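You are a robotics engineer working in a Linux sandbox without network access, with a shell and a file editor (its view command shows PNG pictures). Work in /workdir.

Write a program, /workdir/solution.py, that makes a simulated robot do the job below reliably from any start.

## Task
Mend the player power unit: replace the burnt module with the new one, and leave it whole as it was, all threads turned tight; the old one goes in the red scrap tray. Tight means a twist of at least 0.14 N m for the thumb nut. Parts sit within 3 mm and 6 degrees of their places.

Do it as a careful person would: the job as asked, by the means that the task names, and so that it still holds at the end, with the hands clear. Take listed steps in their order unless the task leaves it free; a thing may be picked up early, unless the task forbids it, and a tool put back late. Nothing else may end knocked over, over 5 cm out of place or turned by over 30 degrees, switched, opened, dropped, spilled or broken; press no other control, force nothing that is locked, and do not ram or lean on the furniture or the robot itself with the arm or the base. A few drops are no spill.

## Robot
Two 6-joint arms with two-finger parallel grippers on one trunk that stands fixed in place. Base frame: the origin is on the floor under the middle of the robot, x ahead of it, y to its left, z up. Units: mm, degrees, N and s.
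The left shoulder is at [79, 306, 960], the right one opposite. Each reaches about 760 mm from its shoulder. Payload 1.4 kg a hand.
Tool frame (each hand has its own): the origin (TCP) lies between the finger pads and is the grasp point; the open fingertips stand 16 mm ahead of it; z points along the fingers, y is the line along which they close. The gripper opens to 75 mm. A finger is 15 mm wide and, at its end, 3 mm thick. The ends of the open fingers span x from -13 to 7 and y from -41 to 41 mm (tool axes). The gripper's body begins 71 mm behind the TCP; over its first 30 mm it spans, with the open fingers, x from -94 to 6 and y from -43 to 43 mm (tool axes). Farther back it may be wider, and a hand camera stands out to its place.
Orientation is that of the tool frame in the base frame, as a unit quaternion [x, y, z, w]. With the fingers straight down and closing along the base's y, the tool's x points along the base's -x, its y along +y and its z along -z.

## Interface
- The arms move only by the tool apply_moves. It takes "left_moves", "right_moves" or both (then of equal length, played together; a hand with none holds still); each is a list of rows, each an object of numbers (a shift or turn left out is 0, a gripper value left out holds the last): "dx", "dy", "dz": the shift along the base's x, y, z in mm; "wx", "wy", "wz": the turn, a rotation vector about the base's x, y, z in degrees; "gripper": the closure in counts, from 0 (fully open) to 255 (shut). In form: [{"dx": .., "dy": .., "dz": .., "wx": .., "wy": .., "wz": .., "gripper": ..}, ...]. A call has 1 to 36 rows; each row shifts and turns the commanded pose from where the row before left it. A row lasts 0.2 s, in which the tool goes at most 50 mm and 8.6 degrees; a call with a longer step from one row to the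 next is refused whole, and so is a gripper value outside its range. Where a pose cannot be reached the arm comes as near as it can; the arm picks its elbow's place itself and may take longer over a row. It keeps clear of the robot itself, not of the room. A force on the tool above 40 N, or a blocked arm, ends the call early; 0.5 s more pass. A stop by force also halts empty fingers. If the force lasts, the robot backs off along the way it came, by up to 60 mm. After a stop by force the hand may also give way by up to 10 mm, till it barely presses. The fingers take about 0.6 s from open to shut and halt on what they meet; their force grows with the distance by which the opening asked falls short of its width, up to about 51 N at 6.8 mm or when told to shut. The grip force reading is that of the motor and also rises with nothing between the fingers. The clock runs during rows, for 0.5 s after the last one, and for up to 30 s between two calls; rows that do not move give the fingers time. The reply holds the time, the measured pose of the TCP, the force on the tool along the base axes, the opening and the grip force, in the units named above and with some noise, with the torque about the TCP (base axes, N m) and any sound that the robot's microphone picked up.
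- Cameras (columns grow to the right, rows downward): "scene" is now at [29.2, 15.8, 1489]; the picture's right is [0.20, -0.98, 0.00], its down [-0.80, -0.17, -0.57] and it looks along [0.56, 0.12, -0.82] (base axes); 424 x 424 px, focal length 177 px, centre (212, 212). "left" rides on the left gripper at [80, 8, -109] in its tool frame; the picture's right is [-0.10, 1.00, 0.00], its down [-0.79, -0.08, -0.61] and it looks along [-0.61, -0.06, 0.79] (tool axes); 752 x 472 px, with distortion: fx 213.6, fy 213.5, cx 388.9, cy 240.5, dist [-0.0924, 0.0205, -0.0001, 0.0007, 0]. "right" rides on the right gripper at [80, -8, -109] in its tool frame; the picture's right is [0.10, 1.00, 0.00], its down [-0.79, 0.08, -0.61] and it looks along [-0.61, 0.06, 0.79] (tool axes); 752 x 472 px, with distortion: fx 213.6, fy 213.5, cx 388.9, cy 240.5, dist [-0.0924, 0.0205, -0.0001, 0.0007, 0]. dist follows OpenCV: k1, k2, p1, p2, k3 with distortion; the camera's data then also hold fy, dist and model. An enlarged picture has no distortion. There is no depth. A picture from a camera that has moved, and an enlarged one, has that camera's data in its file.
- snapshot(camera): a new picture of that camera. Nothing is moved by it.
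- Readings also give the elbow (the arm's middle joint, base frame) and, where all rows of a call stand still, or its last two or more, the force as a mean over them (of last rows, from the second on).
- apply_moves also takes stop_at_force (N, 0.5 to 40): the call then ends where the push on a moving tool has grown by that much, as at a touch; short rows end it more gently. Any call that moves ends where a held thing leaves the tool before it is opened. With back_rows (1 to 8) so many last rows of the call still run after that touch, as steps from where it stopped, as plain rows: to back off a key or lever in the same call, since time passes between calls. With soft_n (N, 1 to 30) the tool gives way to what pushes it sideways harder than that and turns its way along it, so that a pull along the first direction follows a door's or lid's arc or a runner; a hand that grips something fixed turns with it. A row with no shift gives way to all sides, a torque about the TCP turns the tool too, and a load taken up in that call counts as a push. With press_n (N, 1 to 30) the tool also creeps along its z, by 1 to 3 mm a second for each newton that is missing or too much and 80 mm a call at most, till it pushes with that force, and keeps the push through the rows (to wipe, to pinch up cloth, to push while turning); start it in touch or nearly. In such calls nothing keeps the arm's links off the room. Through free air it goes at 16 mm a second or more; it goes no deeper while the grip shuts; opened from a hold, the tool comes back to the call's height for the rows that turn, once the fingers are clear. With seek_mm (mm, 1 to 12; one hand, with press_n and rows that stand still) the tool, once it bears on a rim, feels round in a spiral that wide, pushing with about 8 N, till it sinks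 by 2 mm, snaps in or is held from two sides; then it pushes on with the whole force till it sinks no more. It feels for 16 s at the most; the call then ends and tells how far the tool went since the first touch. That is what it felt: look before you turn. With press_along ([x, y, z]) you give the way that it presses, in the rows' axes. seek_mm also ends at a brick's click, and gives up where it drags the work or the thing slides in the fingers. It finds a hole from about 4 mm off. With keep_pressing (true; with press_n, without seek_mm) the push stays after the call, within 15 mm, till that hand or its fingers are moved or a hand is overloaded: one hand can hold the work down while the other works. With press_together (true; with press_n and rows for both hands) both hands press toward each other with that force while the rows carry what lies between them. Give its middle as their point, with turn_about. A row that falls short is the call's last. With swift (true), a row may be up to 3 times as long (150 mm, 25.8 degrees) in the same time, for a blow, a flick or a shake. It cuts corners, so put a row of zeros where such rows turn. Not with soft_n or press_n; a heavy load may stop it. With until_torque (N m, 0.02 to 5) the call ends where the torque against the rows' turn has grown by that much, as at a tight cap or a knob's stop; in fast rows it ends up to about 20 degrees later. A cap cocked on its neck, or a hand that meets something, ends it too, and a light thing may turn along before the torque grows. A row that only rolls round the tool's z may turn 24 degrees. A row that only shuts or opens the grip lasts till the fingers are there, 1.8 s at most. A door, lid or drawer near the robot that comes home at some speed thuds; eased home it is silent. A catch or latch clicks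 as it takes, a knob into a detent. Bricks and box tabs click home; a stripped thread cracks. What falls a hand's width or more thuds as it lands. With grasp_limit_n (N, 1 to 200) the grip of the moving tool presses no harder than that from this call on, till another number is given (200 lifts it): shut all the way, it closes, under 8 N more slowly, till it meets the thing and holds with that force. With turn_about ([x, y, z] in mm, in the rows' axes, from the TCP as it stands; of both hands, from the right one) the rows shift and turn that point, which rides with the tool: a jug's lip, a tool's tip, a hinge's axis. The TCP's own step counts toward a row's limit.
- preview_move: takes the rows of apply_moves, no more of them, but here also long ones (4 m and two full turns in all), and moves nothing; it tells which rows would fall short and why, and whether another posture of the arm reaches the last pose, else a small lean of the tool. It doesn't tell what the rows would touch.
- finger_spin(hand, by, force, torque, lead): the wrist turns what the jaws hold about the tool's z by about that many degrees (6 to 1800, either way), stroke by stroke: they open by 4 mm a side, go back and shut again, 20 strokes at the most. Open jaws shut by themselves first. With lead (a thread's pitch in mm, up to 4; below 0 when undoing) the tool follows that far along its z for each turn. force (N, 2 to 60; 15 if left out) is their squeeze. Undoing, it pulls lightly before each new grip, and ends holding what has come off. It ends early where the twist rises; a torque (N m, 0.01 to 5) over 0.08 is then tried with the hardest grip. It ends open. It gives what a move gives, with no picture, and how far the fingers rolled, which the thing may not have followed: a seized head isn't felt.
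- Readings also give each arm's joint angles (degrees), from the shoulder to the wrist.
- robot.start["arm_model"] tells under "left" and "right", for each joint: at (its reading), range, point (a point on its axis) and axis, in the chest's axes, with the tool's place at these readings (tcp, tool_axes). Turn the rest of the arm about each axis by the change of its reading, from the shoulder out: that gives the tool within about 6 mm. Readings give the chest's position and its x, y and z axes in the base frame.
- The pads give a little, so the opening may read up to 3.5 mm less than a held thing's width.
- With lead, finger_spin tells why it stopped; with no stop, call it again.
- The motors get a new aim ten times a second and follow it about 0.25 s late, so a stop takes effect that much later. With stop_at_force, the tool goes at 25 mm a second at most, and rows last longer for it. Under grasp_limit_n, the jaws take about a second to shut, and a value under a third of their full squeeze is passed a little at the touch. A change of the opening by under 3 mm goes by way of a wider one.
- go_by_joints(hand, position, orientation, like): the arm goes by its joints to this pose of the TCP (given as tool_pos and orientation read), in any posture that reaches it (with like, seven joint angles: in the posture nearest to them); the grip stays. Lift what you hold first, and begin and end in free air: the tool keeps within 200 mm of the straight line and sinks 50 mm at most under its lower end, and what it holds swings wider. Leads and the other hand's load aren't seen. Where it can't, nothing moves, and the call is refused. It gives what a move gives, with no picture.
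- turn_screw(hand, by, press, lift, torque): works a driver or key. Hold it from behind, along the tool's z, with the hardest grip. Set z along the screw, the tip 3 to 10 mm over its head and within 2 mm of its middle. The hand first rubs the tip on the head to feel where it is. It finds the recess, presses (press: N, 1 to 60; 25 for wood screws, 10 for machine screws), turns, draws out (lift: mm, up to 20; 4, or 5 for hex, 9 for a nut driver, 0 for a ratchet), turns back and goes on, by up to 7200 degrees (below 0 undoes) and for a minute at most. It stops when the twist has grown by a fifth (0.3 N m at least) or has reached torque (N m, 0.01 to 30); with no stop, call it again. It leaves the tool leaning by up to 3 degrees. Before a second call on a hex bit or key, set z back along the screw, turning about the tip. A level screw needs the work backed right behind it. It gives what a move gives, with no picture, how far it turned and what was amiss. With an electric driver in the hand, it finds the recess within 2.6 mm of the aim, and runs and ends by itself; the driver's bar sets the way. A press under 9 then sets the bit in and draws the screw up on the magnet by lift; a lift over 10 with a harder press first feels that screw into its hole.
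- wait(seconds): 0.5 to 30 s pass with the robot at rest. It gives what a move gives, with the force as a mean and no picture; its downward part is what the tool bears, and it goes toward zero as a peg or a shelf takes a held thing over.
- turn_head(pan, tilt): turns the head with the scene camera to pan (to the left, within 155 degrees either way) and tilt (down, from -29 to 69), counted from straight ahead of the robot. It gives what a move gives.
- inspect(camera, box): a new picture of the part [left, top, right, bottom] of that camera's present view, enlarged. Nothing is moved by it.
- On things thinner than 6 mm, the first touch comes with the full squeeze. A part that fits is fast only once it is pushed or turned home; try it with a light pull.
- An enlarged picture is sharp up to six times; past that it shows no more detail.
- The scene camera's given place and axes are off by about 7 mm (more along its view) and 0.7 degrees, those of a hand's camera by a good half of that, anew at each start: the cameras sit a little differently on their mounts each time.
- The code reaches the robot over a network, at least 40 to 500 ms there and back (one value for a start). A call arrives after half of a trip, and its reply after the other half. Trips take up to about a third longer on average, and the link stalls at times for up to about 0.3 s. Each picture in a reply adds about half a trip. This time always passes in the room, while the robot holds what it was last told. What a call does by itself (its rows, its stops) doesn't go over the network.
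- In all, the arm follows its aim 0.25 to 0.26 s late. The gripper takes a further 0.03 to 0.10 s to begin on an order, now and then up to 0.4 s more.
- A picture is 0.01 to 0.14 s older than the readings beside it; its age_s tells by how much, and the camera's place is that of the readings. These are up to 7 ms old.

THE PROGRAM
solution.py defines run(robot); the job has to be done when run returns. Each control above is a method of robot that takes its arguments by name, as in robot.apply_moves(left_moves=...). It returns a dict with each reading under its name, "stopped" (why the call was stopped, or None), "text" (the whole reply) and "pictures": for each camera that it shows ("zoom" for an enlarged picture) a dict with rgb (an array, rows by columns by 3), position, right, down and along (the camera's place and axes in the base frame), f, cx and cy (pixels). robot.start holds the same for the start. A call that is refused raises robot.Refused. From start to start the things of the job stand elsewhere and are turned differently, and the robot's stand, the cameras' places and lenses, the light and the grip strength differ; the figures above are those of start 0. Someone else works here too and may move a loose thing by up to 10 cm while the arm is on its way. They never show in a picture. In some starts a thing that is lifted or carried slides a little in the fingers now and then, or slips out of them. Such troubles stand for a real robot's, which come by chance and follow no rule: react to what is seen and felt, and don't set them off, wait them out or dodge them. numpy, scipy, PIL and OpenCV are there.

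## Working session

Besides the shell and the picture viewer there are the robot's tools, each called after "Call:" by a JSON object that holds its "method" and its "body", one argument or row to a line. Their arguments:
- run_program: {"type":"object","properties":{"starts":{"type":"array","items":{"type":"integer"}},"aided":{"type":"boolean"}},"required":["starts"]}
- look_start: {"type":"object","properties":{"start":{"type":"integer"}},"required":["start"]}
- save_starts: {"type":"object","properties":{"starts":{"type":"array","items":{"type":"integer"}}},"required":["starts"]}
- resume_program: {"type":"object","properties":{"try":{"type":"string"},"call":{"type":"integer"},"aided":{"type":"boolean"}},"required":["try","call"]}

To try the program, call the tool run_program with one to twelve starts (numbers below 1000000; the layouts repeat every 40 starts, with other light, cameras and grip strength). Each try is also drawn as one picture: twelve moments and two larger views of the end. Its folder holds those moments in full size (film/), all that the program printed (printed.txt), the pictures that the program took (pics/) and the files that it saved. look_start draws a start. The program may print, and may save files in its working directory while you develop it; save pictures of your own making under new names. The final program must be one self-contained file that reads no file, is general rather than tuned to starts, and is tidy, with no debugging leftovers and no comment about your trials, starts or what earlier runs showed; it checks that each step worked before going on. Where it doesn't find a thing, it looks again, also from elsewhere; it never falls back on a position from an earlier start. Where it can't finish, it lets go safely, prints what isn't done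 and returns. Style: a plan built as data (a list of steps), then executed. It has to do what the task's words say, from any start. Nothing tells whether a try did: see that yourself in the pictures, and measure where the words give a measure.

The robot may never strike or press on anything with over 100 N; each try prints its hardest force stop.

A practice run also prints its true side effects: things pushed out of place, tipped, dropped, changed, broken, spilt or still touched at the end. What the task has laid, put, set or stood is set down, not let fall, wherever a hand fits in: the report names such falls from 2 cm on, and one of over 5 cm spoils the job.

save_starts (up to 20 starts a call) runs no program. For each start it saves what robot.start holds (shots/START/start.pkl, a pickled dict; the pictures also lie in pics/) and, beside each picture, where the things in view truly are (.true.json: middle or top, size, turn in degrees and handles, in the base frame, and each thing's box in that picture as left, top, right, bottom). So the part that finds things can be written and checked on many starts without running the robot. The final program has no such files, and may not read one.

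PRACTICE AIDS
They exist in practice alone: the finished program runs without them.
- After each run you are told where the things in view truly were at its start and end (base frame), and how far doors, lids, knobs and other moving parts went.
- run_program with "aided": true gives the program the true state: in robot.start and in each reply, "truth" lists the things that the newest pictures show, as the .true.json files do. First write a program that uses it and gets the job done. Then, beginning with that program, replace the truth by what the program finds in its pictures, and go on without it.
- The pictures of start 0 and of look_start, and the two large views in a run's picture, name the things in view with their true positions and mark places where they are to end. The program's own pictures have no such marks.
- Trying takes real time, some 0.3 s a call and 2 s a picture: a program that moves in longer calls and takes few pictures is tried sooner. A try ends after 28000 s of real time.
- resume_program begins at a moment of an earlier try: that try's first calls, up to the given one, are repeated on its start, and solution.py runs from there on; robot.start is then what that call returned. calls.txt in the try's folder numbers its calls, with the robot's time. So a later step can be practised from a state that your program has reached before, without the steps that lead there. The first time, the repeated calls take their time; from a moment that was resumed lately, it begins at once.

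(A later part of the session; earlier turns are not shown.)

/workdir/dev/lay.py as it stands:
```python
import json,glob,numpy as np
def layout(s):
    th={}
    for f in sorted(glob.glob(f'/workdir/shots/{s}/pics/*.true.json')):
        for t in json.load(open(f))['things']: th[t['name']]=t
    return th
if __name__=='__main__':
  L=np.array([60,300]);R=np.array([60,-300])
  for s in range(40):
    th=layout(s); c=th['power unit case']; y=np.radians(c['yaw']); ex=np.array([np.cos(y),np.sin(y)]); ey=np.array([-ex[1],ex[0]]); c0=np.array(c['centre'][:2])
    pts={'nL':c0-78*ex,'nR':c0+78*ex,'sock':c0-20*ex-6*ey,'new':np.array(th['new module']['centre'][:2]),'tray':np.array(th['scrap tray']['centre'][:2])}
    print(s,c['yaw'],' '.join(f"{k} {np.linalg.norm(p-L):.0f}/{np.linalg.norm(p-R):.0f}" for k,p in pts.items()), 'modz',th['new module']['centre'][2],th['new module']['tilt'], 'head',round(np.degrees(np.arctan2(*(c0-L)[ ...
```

```bash
cd /workdir; cat dev/core.py dev/harness.py dev/findset.py; diff /tmp/src_037/60_bench.py src/60_bench.py | head -150
```

```text
"""loads the program's sources, plus dev helpers"""
import glob,pickle,os,json,time
for _f in sorted(glob.glob('/workdir/src/[0-9]*.py')): exec(compile(open(_f).read(),_f,'exec'))
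np.set_printoptions(suppress=True,precision=2,linewidth=170)
def load(f): return pickle.load(open(f if f.endswith('pkl') else f+'.pkl','rb'))
def keep(view,name,world=None,**more):
    cv2.imwrite(name+'.png',view.rgb[...,::-1])
    pic=dict(rgb=view.rgb,f=view.focal,cx=view.centre[0]+.5,cy=view.centre[1]+.5,position=view.given[:3,3],right=view.given[:3,0],down=view.given[:3,1],along=view.given[:3,2])
    pickle.dump(dict(pic=pic,camera=view.camera,C=None if world is None else world.camera(view),U=None if world is None else world.unit(),state=None if world is None else world.state,**more),open(name+'.pkl','wb'))
def box_points(T,x0,x1,y0,y1,z0,z1): return apply(T,[(x,y,z) for x in(x0,x1) for y in(y0,y1) for z in(z0,z1)])
def draw(view,items,f=None,sc=1.5):
    im=cv2.resize(view.rgb[...,::-1].copy(),None,fx=sc,fy=sc,interpolation=cv2.INTER_CUBIC)
    for shape,T,*bl in items:
        e=shape.visible(T,*bl)
        for u in view.project(apply(T,e[:,0])):
            if np.abs(u).max()<5000: cv2.circle(im,tuple(int(x) for x in (u+.5)*sc),1,(0,255,0),-1)
    if view.camera!='scene': im=np.ascontiguousarray(im[::-1,::-1])
    if f: cv2.imwrite(f,im)
    return im
def sheet(ims,cols,f='/workdir/v.png',sc=1):
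    h=max(i.shape[0] for i in ims); w=max(i.shape[1] for i in ims); rows=-(-len(ims)//cols); M=np.zeros((rows*h,cols*w,3),np.uint8)
    for k,i in enumerate(ims): M[k//cols*h:k//cols*h+i.shape[0],k%cols*w:k%cols*w+i.shape[1]]=i
    cv2.imwrite(f,cv2.resize(M,None,fx=sc,fy=sc,interpolation=cv2.INTER_AREA))
def rectify(view,T,z,x0,x1,y0,y1,s,grid=10):
    X,Y=np.meshgrid(np.arange(x0,x1,1/s),np.arange(y1,y0,-1/s))
    uv=view.project(apply(T,np.stack([X,Y,X*0+z],-1))).astype(np.float32)
    im=cv2.remap(view.rgb[...,::-1].copy(),uv[...,0],uv[...,1],cv2.INTER_CUBIC)
    if grid:
        for x in range(int(np.ceil(x0/grid))*grid,int(x1),grid):
            u=int(round((x-x0)*s)); im[::4,u]=(0,255,0); cv2.putText(im,str(x),(u+1,12),0,.4,(0,255,255))
        for y in range(int(np.ceil(y0/grid))*grid+grid,int(y1),grid):
            v=int(round((y1-y)*s)); im[v,::4]=(0,255,0); cv2.putText(im,str(y),(1,v-2),0,.4,(0,255,255))
    return im
def brief(arm,tag=''):
    r=arm.link.readings; h=arm.name; T=inv(arm.world.unit())@arm.tool()
    extra=[l for l in r['text'].split('\n') if not l.startswith(('t:','left_','right_','chest','head pan','left joints','right joints','stops so','stopped in'))]
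    print(tag,'t',r['t'],h[0],'U',T[:3,3],rotvec(T[:3,:3]@np.diag([-1,1,-1])).round(1),'F',r[h+'_contact_force'],'M',r[h+'_ft_torque'],'op',r[h+'_opening'],r[h+'_gripper_force'],(r['stopped'] or '')[:70],extra or '')
def tell(truth,*names):
    for t in truth or []:
        if any(n in t['name'] for n in names): print('   ',t['name'],t.get('centre'),t.get('yaw'),t.get('tilt'),t.get('foot_top_z'),{k:v for k,v in t.items() if k not in('name','centre','size','yaw','tilt','foot_top_z','box')} or '')
class Spy:
    """keeps the newest truth"""
    def __init__(s,robot): s._r=robot; s.start=robot.start; s.Refused=robot.Refused; s.truth=robot.start.get('truth'); s.calls=0
    def __getattr__(s,n):
        f=getattr(s._r,n)
        def g(**k):
            r=f(**k); s.calls+=1
            if r.get('truth'): s.truth=r['truth']
            return r
        return g
"""runs the plan with logging, state dumps per step and resume"""
from core import *
import core, traceback, sys
LOG=open('log.txt','a',buffering=1)
def log(*a): print(*a,file=LOG)
def plain(v):
    if isinstance(v,(list,tuple)): return all(plain(x) for x in v)
    if isinstance(v,(dict,set)): return all(plain(x) for x in (v.values() if isinstance(v,dict) else v))
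    return v is None or isinstance(v,(np.ndarray,np.generic,float,int,str,bool))
def objects(job):
    o=dict(job=job,bench=job.bench,world=job.world,left=job.left,right=job.right); o.update(job.things); return o
STATIC={'size','mark','grip','seat','turns','corners','middle','outline','name','mounts'}
def dump(job,f,**more): pickle.dump(dict(objs={n:{k:v for k,v in o.__dict__.items() if k not in STATIC and plain(v)} for n,o in objects(job).items()},**more),open(f,'wb'))
def both(*a): log('!!!!!',*a); print(*a)
core.print=both
class Dev:
    def __init__(s,robot,resume=None):
        s.r=Spy(robot); first=robot.start; s.step=0; s.n=0
        if first['t']>0:
            d=load(resume); s.r.start=load(d['start']); s.startfile=d['start']
        else:
            s.startfile=os.getcwd()+'/start.pkl'; pickle.dump(first,open(s.startfile,'wb'))
        s.job=job=Job(s.r)
        if first['t']>0:
            job.link.readings=first; s.step=d['step']; s.r.calls=d['calls']
            for n,o in objects(job).items(): o.__dict__.update(d['objs'].get(n,{}))
        s.patch()
    def t(s): return '%5.1f #%d'%(s.job.link.readings['t'],s.r.calls)
    def patch(s):
        job=s.job; w=job.world; b=job.bench; search,learn,call=w.search,w.learn,job.link.call
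        names={id(t.shape):t.name for t in job.things.values()}
        def search2(view,shape,parent,local,slack,blockers=()):
            t0=time.time(); f=search(view,shape,parent,local,slack,blockers); s.n+=1; nm=names.get(id(shape),'fingers')
            E=inv(w.camera(view))@parent(w.state)@local; d=twist(inv(E)@f.pose); tag='v%03d_%s'%(s.n,nm.replace(' ',''))
            log(s.t(),tag,view.camera[0],'sc %.2f n %d'%(f.score,f.count),'d',d[:3].round(1),d[3:].round(1),'%.1fs'%(time.time()-t0))
            back=inv(w.camera(view)); cv2.imwrite(tag+'.jpg',draw(view,[(shape,f.pose,[(x,back@T) for x,T in blockers])],sc=1))
            pickle.dump(dict(png=cv2.imencode('.png',view.rgb)[1],f=view.focal,c=view.centre,given=view.given,camera=view.camera,C=w.camera(view),E=E,fit=tuple(f),U=w.unit(),blockers=[(x,back@T) for x,T in blockers],truth=s.r.truth),open(tag+'.pkl','wb'))
            return f
        w.search=search2
        po=b.pick_out
        def po2(view,thing,near=None,rises=None):
            t0=time.time(); T=po(view,thing,near,rises); s.n+=1; tag='v%03d_find_%s'%(s.n,thing.name.replace(' ',''))
            log(s.t(),tag,view.camera[0],None if T is None else (apply(T,thing.middle).round(0),'yaw %.0f tilt %.0f'%(yaw_of(T),tilt_of(T))),'%.1fs'%(time.time()-t0))
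            cv2.imwrite(tag+'.jpg',draw(view,[] if T is None else [(thing.shape,inv(w.camera(view))@T)],sc=1))
            pickle.dump(dict(png=cv2.imencode('.png',view.rgb)[1],f=view.focal,c=view.centre,given=view.given,camera=view.camera,C=w.camera(view),U=w.unit(),truth=s.r.truth),open(tag+'.pkl','wb'))
            return T
        b.pick_out=po2
        def call2(name,**k):
            r=call(name,**k)
            if name in('apply_moves','finger_spin','wait'):
                arm=job.right if 'right_moves' in k or k.get('hand')=='right' else job.left; h=arm.name; T=inv(w.unit())@arm.tool()
                fr=sys._getframe(1); st=[]
                while fr and len(st)<9:
                    if fr.f_code.co_name not in('call','follow','line','<genexpr>','call2') and 'src' in fr.f_code.co_filename: st.append(fr.f_code.co_name)
                    fr=fr.f_back
                extra=[l for l in r['text'].split('\n') if not l.startswith(('t:','left_','right_','chest','head pan','left joints','right joints','stops so','stopped in'))]
                log(s.t(),h[0],'<'.join(st[:2]),'U',(T@inv(PINCH))[:3,3].round(1),'F',r[h+'_contact_force'],*(['Mz',r[h+'_ft_torque'][2]] if 'tighten' in st else []),'op',r[h+'_opening'],('lead %.1f'%(arm.linkage.forward(arm.joints()+arm.lead)-arm.linkage.forward(arm.joints()))[2,3] if arm.lead.any() else ''),(r['stopped'] or ''),extra or '')
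            return r
        job.link.call=call2
        osf=b.off_seat
        def os2(thing):
            v=osf(thing); fr=sys._getframe(1); fr.f_code.co_name!='turn_nut' and log('      off',thing.name,fr.f_code.co_name,v.round(2),'tilt %.1f'%tilt_of(b.pose(thing)),s.true(thing)); return v
        b.off_seat=os2
    TRUE={'clamp':'heat sink clamp','case':'power unit case'}
    def true(s,thing):
        tr={t['name']:t for t in s.r.truth or []}; c=tr.get('power unit case')
        if not c: return ''
        U=inv(flat(*c['centre'][:2],750,c['yaw'])); key=s.TRUE.get(thing.name,thing.name); key='nut' if 'nut' in key else key
        return [(apply(U,t['centre']).round(0).tolist(),t.get('tilt'),*([wrap(t['yaw']-c['yaw'])] if key=='nut' else [])) for n,t in tr.items() if n==key or (key in n and key!='heat sink')]
    def save(s,tag=None):
        dump(s.job,'state%s.pkl'%(s.step if tag is None else tag),step=s.step,calls=s.r.calls,start=s.startfile)
    def go(s,upto=99,tries=1):
        job=s.job
        while s.step<min(upto,len(PLAN)):
            step=PLAN[s.step]; s.save(); log('=====',s.step,step,s.t(),time.strftime('%H:%M:%S'),'cpu %.0f'%time.process_time()); t0=time.time()
            try:
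                if tries>1: ok=carry_out(job,step)
                else: getattr(job,step[0])(*step[1:]); ok=True
            except Exception as e:
                ok=False; log(traceback.format_exc()); print('step',s.step,step,s.t(),repr(e)[:200])
            if not ok: s.save('_fail'); return False
            s.step+=1
        s.save(); log('===== end',s.step,s.t()); print('reached step',s.step,s.t()); return True
def start_no(): return int(os.getcwd().split('start')[-1])
def dropper(d,plan,seed=0):
    """opens the fingers during a carry, as a slip would; plan: {(step index): number of drops}"""
    job=d.job; call=job.link.call; rng=np.random.default_rng(seed); plan=dict(plan)
    def call3(name,**k):
        h='left' if 'left_moves' in k else 'right'; arm=job.bench.arms[h]; th=job.bench.held_by(arm)
        if name=='apply_moves' and k.get('swift') and th and plan.get(d.step,0)>0 and len(k[h+'_moves'])>3 and arm.opening()>th.width-GIVE:
            plan[d.step]-=1; rows=[dict(r) for r in k[h+'_moves']]; i=int(rng.integers(0,len(rows)-1)); rows=rows[:i+3]
            rows[i]['gripper']=counts(min(75,th.width+8)); call(name,**{h+'_moves':rows},swift=True)
            r=dict(call(name,**{h+'_moves':[{'gripper':counts(th.width-SQUEEZE)},{},{},{},{},{}]})); r['stopped']='DROP TEST row %d of %d'%(i,len(k[h+'_moves']))
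            d.r.snapshot(camera='scene'); log('   DROPPED',th.name,d.true(th)); return r
        return call(name,**k)
    job.link.call=call3
"""offline test of pick_out on saved views"""
import sys; sys.path.insert(0,'/workdir/dev')
from nuts import *
import core
from plan40 import Fake, place
KEY={'leftnut':'thumb nut','rightnut':'thumb nut','cover':'vented cover','clamp':'heat sink clamp','heatsink':'heat sink','burntmodule':'burnt module','newmodule':'new module','tray':'scrap tray','pad':'parts pad'}
_jobs={}
def setup(f):
    v,d=vw(f); run=os.path.dirname(f)
    if run not in _jobs: _jobs.clear(); _jobs[run]=Job(Fake(load(run+'/start.pkl')))
    job=_jobs[run]; b=job.bench; w=job.world; tr=d['truth'] or []
    w.state[World.UNIT]=*d['U'][:2,3],yaw_of(d['U']); w.state[World.BENCH]=d['U'][2,3]; w.camera=lambda view,state=None:d['C']
    first=int(os.path.basename(f)[1:4])<=2 and 'cover' in f
    b.unit_found=not first; b.edge=200 if first else 310
    cov=[t for t in tr if t['name']=='vented cover']; closed=bool(cov) and cov[0]['centre'][2]>788
    for t in b.things.values():
        if t.name=='case' or (closed and t.name=='cover'): t.on,t.place='unit',t.seat.place
        else: t.on=None
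    for t in tr:
        th={'scrap tray':'tray','parts pad':'pad','vented cover':'cover'}.get(t['name'])
        if th and not b.things[th].on and not first and int(os.path.basename(f)[1:4])>8:
            b.put(b.things[th],'bench',flat(*t['centre'][:2],d['U'][2,3],t['yaw']))
    def blockers(*wo):
        s=b.solids(*wo)
        if v.camera!='scene': s+=[(x,v.given@inv(w.mounts[v.camera])) for x in finger_solids(50)]
        return s
    b.blockers=blockers
    return job,v,d,first
def test(f,nm=None,show=None):
    job,v,d,first=setup(f); b=job.bench; nm=nm or f.split('_')[-1][:-4]; th={k.replace(' ',''):t for k,t in b.things.items()}[nm]
    t0=time.time(); b.dbg=None; S=b.pick_out(v,th,16 if first and nm=='cover' else None); dt=time.time()-t0; T=S[0].pose if S else None
    C=d['C']; tr=[t for t in d['truth'] or [] if t['name']==KEY[nm]]
    vis=[t for t in tr if v.inside(v.project(apply(inv(C),np.array(t['centre']))),15) and t['centre'][2]>745]
    cov=[t for t in d['truth'] or [] if t['name']=='vented cover']
    if cov and cov[0]['centre'][2]>788 and nm in('clamp','heatsink','burntmodule'): vis=[]
    if T is None: res='miss' if vis else 'none'; err=None
    else:
        m=apply(T,th.middle); e=[(norm(np.cross(np.array(t['centre'])-C[:3,3],m-C[:3,3]))/norm(m-C[:3,3]),t) for t in tr]
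        err,t=min(e,key=lambda x:x[0]) if e else (99,None); res='ok' if err<(22 if v.camera=='scene' or nm in('tray','cover') else 16) else 'FALSE'
        if res=='ok' and abs(tilt_of(T)-t['tilt'])>30: res='tilt'
    msg='%-20s %-11s %s %-5s %.1fs'%(f[14:].split('_find')[0].split('_new')[0],nm,v.camera[0],res,dt)
    if T is not None: msg+=' sc %.2f n %d worth %.2f %s tilt %.0f'%(b.dbg[0].score,b.dbg[0].count,S[0].worth,apply(T,th.middle).round(0),tilt_of(T))+' ev %.2f next %s'%(b.dbg[0].even,[(round(float(x.worth),2),*x.pose[:2,3].astype(int).tolist()) for x in S[1:3]])
    if res in('miss','tilt'): msg+=' true %s'%[(t['centre'],t['tilt']) for t in vis]
    if show is not None:
        im=draw(v,[] if T is None else [(th.shape,inv(C)@T)],sc=1); cv2.putText(im,f[-34:-4]+' '+nm+' '+res,(4,16),0,.55,(0,255,255),1); show.append(im)
    return res,msg
if __name__=='__main__':
    import collections; n=collections.Counter()
    files=sorted(glob.glob('/workdir/runs/'+sys.argv[1]))
    for f in files:
        res,msg=test(f,sys.argv[2] if len(sys.argv)>2 else None); n[res]+=1
        if res!='none' and not(res=='ok' and 'tray' in f and ('worth 0.9' in msg or 'worth 0.8' in msg)): print(msg,flush=True)
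    print(n)
9a10
> HINT, SURE = 0.45, 0.7                  # the worth of a sighting that earns a closer look, and that is believed
12a14,15
> Sighting = namedtuple("Sighting", "worth pose camera")
> 
116,119c119,125
<     def support(self, eye, spot, thing):
<         """Heights over the bench of what a thing that shows at this spot may lie on."""
<         hits = [solid.crossing(apply(inv(T), eye), apply(inv(T), [spot]), 0)[0] for solid, T in self.solids(thing)]
<         return {0, round((1 - min(hits + [1])) * (eye[2] - spot[2]))}
---
>     def supported(self, eye, thing, T):
>         """The poses along the line of sight at which the thing lies on the bench, or on what stands in that line."""
>         ray, points = apply(T, thing.middle) - eye, apply(T, thing.shape.edges[::7, 0])
>         on_bench = (self.world.bench()[2, 3] - lowest(thing, T)) / ray[2]
>         hits = [solid.crossing(apply(inv(P), eye), apply(inv(P), points), 0) - 1 for solid, P in self.solids(thing)]
>         shares = np.percentile(np.min(hits + [np.full(len(points), on_bench)], 0), (2, 30, 100), method="nearest")
>         return [shifted(T, *(ray * share)) for share in np.unique(np.r_[shares, on_bench].round(2))]
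121,122c127,128
<     def pick_out(self, view, thing, near=None, rises=None):
<         """The pose of the thing, wherever it lies in this view, or None."""
---
>     def pick_out(self, view, thing, rise=None):
>         """The places in this view at which the thing may lie, the likeliest first; rise is its height, where known."""
124,126c130,131
<         bench_map, eye = BenchMap(view, camera, height), camera[:3, 3]
<         spots = [spot for spot in bench_map.spots(thing.mark) if spot[0] < FARTHEST]
<         spots.sort(key=lambda spot: spot[0] if near is None else norm(spot[:2] - near[:2]))
---
>         bench_map, eye = BenchMap(view, camera, height, max(1.5, thing.size.max() / 50)), camera[:3, 3]
>         likeness = bench_map.likeness(thing.paint)
128c133
<         twins = [self.pose(other)[:3, 3] for other in self.things.values()
---
>         twins = [apply(self.pose(other), other.middle) - eye for other in self.things.values()
130,144c135,159
<         found = []
<         for spot in spots[:8]:
<             for rise in rises or self.support(eye, spot, thing):
<                 fit = recognise(view, camera, bench_map, thing, spot, rise, blockers)
<                 T = camera @ fit.pose
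<                 if merit(fit) > GOOD_FIT and all(norm(T[:3, 3] - twin) > 12 for twin in twins):
<                     found.append((merit(fit) - 0.003 * abs(lowest(thing, T) - height - rise), T, height + rise))
<         if not found:
<             return None
<         _, T, level = max(found, key=lambda entry: entry[0])
<         lying = levelled(thing, T)
<         if lying is None:
<             return T
<         ray = apply(lying, thing.middle) - eye
<         return shifted(lying, *(ray * (level - lowest(thing, lying)) / ray[2]))
---
> 
>         def rests(T):
>             return self.supported(eye, thing, T) if rise is None else [T]
> 
>         def possible(T):
>             middle = apply(T, thing.middle)
>             return self.edge - 10 < middle[0] < FARTHEST and all(
>                 norm(np.cross(twin, middle - eye)) > 12 * norm(middle - eye) for twin in twins)
> 
>         def worth(fit):
>             """How well its edges and its paint show, less what speaks against the pose."""
>             T = camera @ fit.pose
>             whole = min(1, fit.count / max(0.85 * len(thing.shape.visible(fit.pose)), 55))
>             unpainted = max(0, 0.55 - bench_map.match(likeness, thing.shape, T)[0])
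>             afloat = min(abs(rest[2, 3] - T[2, 3]) for rest in rests(T))
>             return (possible(T) * (fit.score + fit.even) / 2 * whole - 0.8 * unpainted - 0.004 * afloat
>                     - 0.05 * (levelled(thing, T) is None))
> 
>         def settled(T):
>             lying = levelled(thing, T)
>             return T if lying is None else min(rests(lying), key=lambda rest: abs(rest[2, 3] - T[2, 3]))
>         guesses = [rest for T in patches(bench_map, likeness, thing, rise or 0)[:30] if possible(T) for rest in rests(T)]
>         fits = recognise(view, camera, thing, guesses[:45], blockers, worth)
>         self.dbg = fits
>         return [Sighting(worth(fit), settled(camera @ fit.pose), view.camera) for fit in fits if worth(fit) > HINT]
158c173
<                 T = self.pick_out(view, cover, rises=[cover.seat.place[2, 3]])
---
>                 T = self.pick_out(view, cover, cover.seat.place[2, 3])
```

View /workdir/start0/pics/000_scene.png

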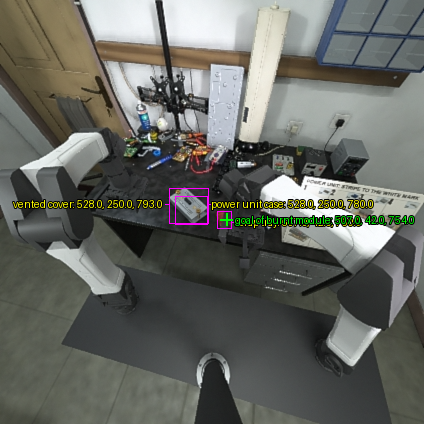

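```bash
cd /workdir; cat dev/plan40.py; head -30 dev/nuts.py; ls runs | tail -8; ls runs/037 runs/037/* | head -30; ls shots | wc -l; nproc
```

```text
"""offline check of the planner on the true layouts"""
from core import *
from lay import layout
import sys
class Fake:
    Refused=Exception
    def __init__(s,st): s.start=st
def setup(s):
    st=load(f'/workdir/shots/{s}/start.pkl'); job=Job(Fake(st)); b=job.bench; tr=layout(s); c=tr['power unit case']
    job.world.state[World.UNIT]=*c['centre'][:2],c['yaw']; b.unit_found=True
    p=np.array(tr['parts pad']['centre'][:2] if 'parts pad' in tr else (665,-55)); p0=np.array([round((p[0]-15)/50)*50+15,round((p[1]+5)/50)*50-5])
    b.edge=p0[0]-225; b.leaflet=flat(p0[0]-183,p0[1]-108,0)
    for n,k in (('tray','scrap tray'),('pad','parts pad'),('new module','new module')):
        if k in tr:
            t=tr[k]; th=job.things[n]; R=rot(z=t['yaw'])@rot(x=t['tilt'] if t['tilt']>45 else 0,y=t['tilt'] if t['tilt']<45 else 0); b.put(th,'bench',pose(np.array(t['centre'])-R@th.middle,R))
    for a in (job.left,job.right): place(a,REST[a.name])
    return job
def place(a,T):
    r=a.link.readings=dict(a.link.readings); r[a.name+'_tool_pos']=T[:3,3]; r[a.name+'_orientation']=Rotation.from_matrix(T[:3,:3]).as_quat()
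def setunit(job,T): job.world.state[World.UNIT]=*T[:2,3],yaw_of(T)
if __name__=='__main__':
  for s in map(int,sys.argv[1:] or range(40)):
    job=setup(s); P=job.planner; L=job.left; t0=time.time(); U0=job.world.unit(); out=[]
    try:
        way=P.working_place(); U=way[-1]; setunit(job,U); out.append('%s -> %s %.0f'%(U0[:2,3].round(0),U[:2,3].round(0),yaw_of(U))); x,y=U[:2,3]
        near = {"cover": (x + 20, y + 330), "clamp": (x + 70, y + 160), "heat sink": (x + 70, y + 210)}
        for n in NUTS+('cover','clamp','heat sink'):
            t=job.things[n]; t.on='left'; t.place=inv(t.grip_pose(lean=25 if n in('clamp','heat sink') else None)); t.width=t.grip.width
            tool=P.parking(L,t,L,near.get(n,(x-10,y+160)))
            if tool is None: out.append('NONE'); t.on=None; continue
            job.bench.put(t,'bench',tool@t.place)
        t=job.things['burnt module']; t.on='left'; t.place=inv(t.grip_pose(lean=25)); t.width=20; tool=P.tray_spot(L,t); out=[]
        out.append('tray '+('NONE' if tool is None else '%.0f'%lean_of(tool))); t.on=None
        m=job.things['new module']; m.seen_by='left'
        job.stand_back=lambda a:place(a,REST[a.name])
        def pick(th,g):
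            T=job.bench.pose(th)@g.grip; out.append('| %s pick w%d l%.0f'%(g.arm.name[0],g.width,lean_of(T))); P.route(g.arm,shifted(T,dz=32),g.width+14); place(g.arm,shifted(T,dz=16)); th.on,th.place,th.width=g.arm.name,g.held,g.width
        def lay(a,th,tool):
            if tool is None: raise Setback('no spot')
            P.route(a,shifted(tool,dz=18),th.width); T=tool@th.place; R=min(RESTS,key=lambda R:-(R[2]@T[2,:3])); ax=np.abs(T[2,:3]).argmax(); v=T[:3,ax]*np.sign(T[2,ax]); c=np.cross(v,UP)
            T=turned(T,rot(*(np.degrees(np.arcsin(norm(c)))*c/(norm(c)+1e-9))),apply(T,th.middle)); T=shifted(T,dz=750-lowest(th,T))
            job.bench.put(th,'bench',T); place(a,shifted(tool,dz=36)); out.append('put %s l%.0f'%(T[:2,3].round(0).astype(int),lean_of(tool)))
        job.pick,job.lay_down=pick,lay; job.fetch(m,L)
    except Setback as e: out.append(str(e))
    print(s,int(job.bench.edge),*out,'%.1fs'%(time.time()-t0))
import sys; sys.path.insert(0,'/workdir/dev')
from core import *
def vw(f):
    d=load(f); rgb=cv2.imdecode(d['png'],1); g=d['given']
    return View(dict(rgb=rgb,f=d['f'],cx=d['c'][0]+.5,cy=d['c'][1]+.5,position=g[:3,3],right=g[:3,0],down=g[:3,1],along=g[:3,2]),d['camera']),d
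def shp(hub=6,bore=3.75,col=ANY):
    s=Shape(1.2).prism(circle(0,0,10.8),4,14,ORANGE,0.4).patch(circle(0,0,3.1,12),14,col,1.5)
    return s.prism(circle(0,0,hub,16),0,4,ORANGE).patch(circle(0,0,bore,16),0,ANY,1.5,-UP).patch(circle(0,0,hub-.2,24),0,ANY,1.5,-UP)
if __name__=='__main__':
  flip=pose((0,0,18),rot(x=180)); ims=[]
  S=shp()
  for st in (0,2,3,7):
    for f in sorted(glob.glob(f'/workdir/runs/032_start{st}/v*nut.pkl')):
        if 'find' in f: continue
        v,d=vw(f); T=d['fit'][0]; sp=np.diag(np.square([2,2,2,2,2,.1]))
        a=fit_shape(v,S,T,sp,d['blockers']); b=fit_shape(v,S,T@flip,sp,d['blockers'])
        ud=st==0 and int(f.split('/v')[-1][:3])>140
        print(f[-28:],'UD' if ud else '  ','%.2f %d  %.2f %d  diff %.2f'%(a.score,a.count,b.score,b.count,merit(b)-merit(a)),'<<<' if ud!=(merit(b)>merit(a)) else '')
        if ud and len(ims)<6: ims.append(draw(v,[(S,b.pose,d['blockers'])],sc=1))
  sheet(ims,3,sc=.7)
035_start0
035_start3
036_start0
036_start3
037_start1
037_start1000
037_start1002
037_start25
40
2ls: cannot access 'runs/037': No such file or directory
ls: cannot access 'runs/037/*': No such file or directory
```

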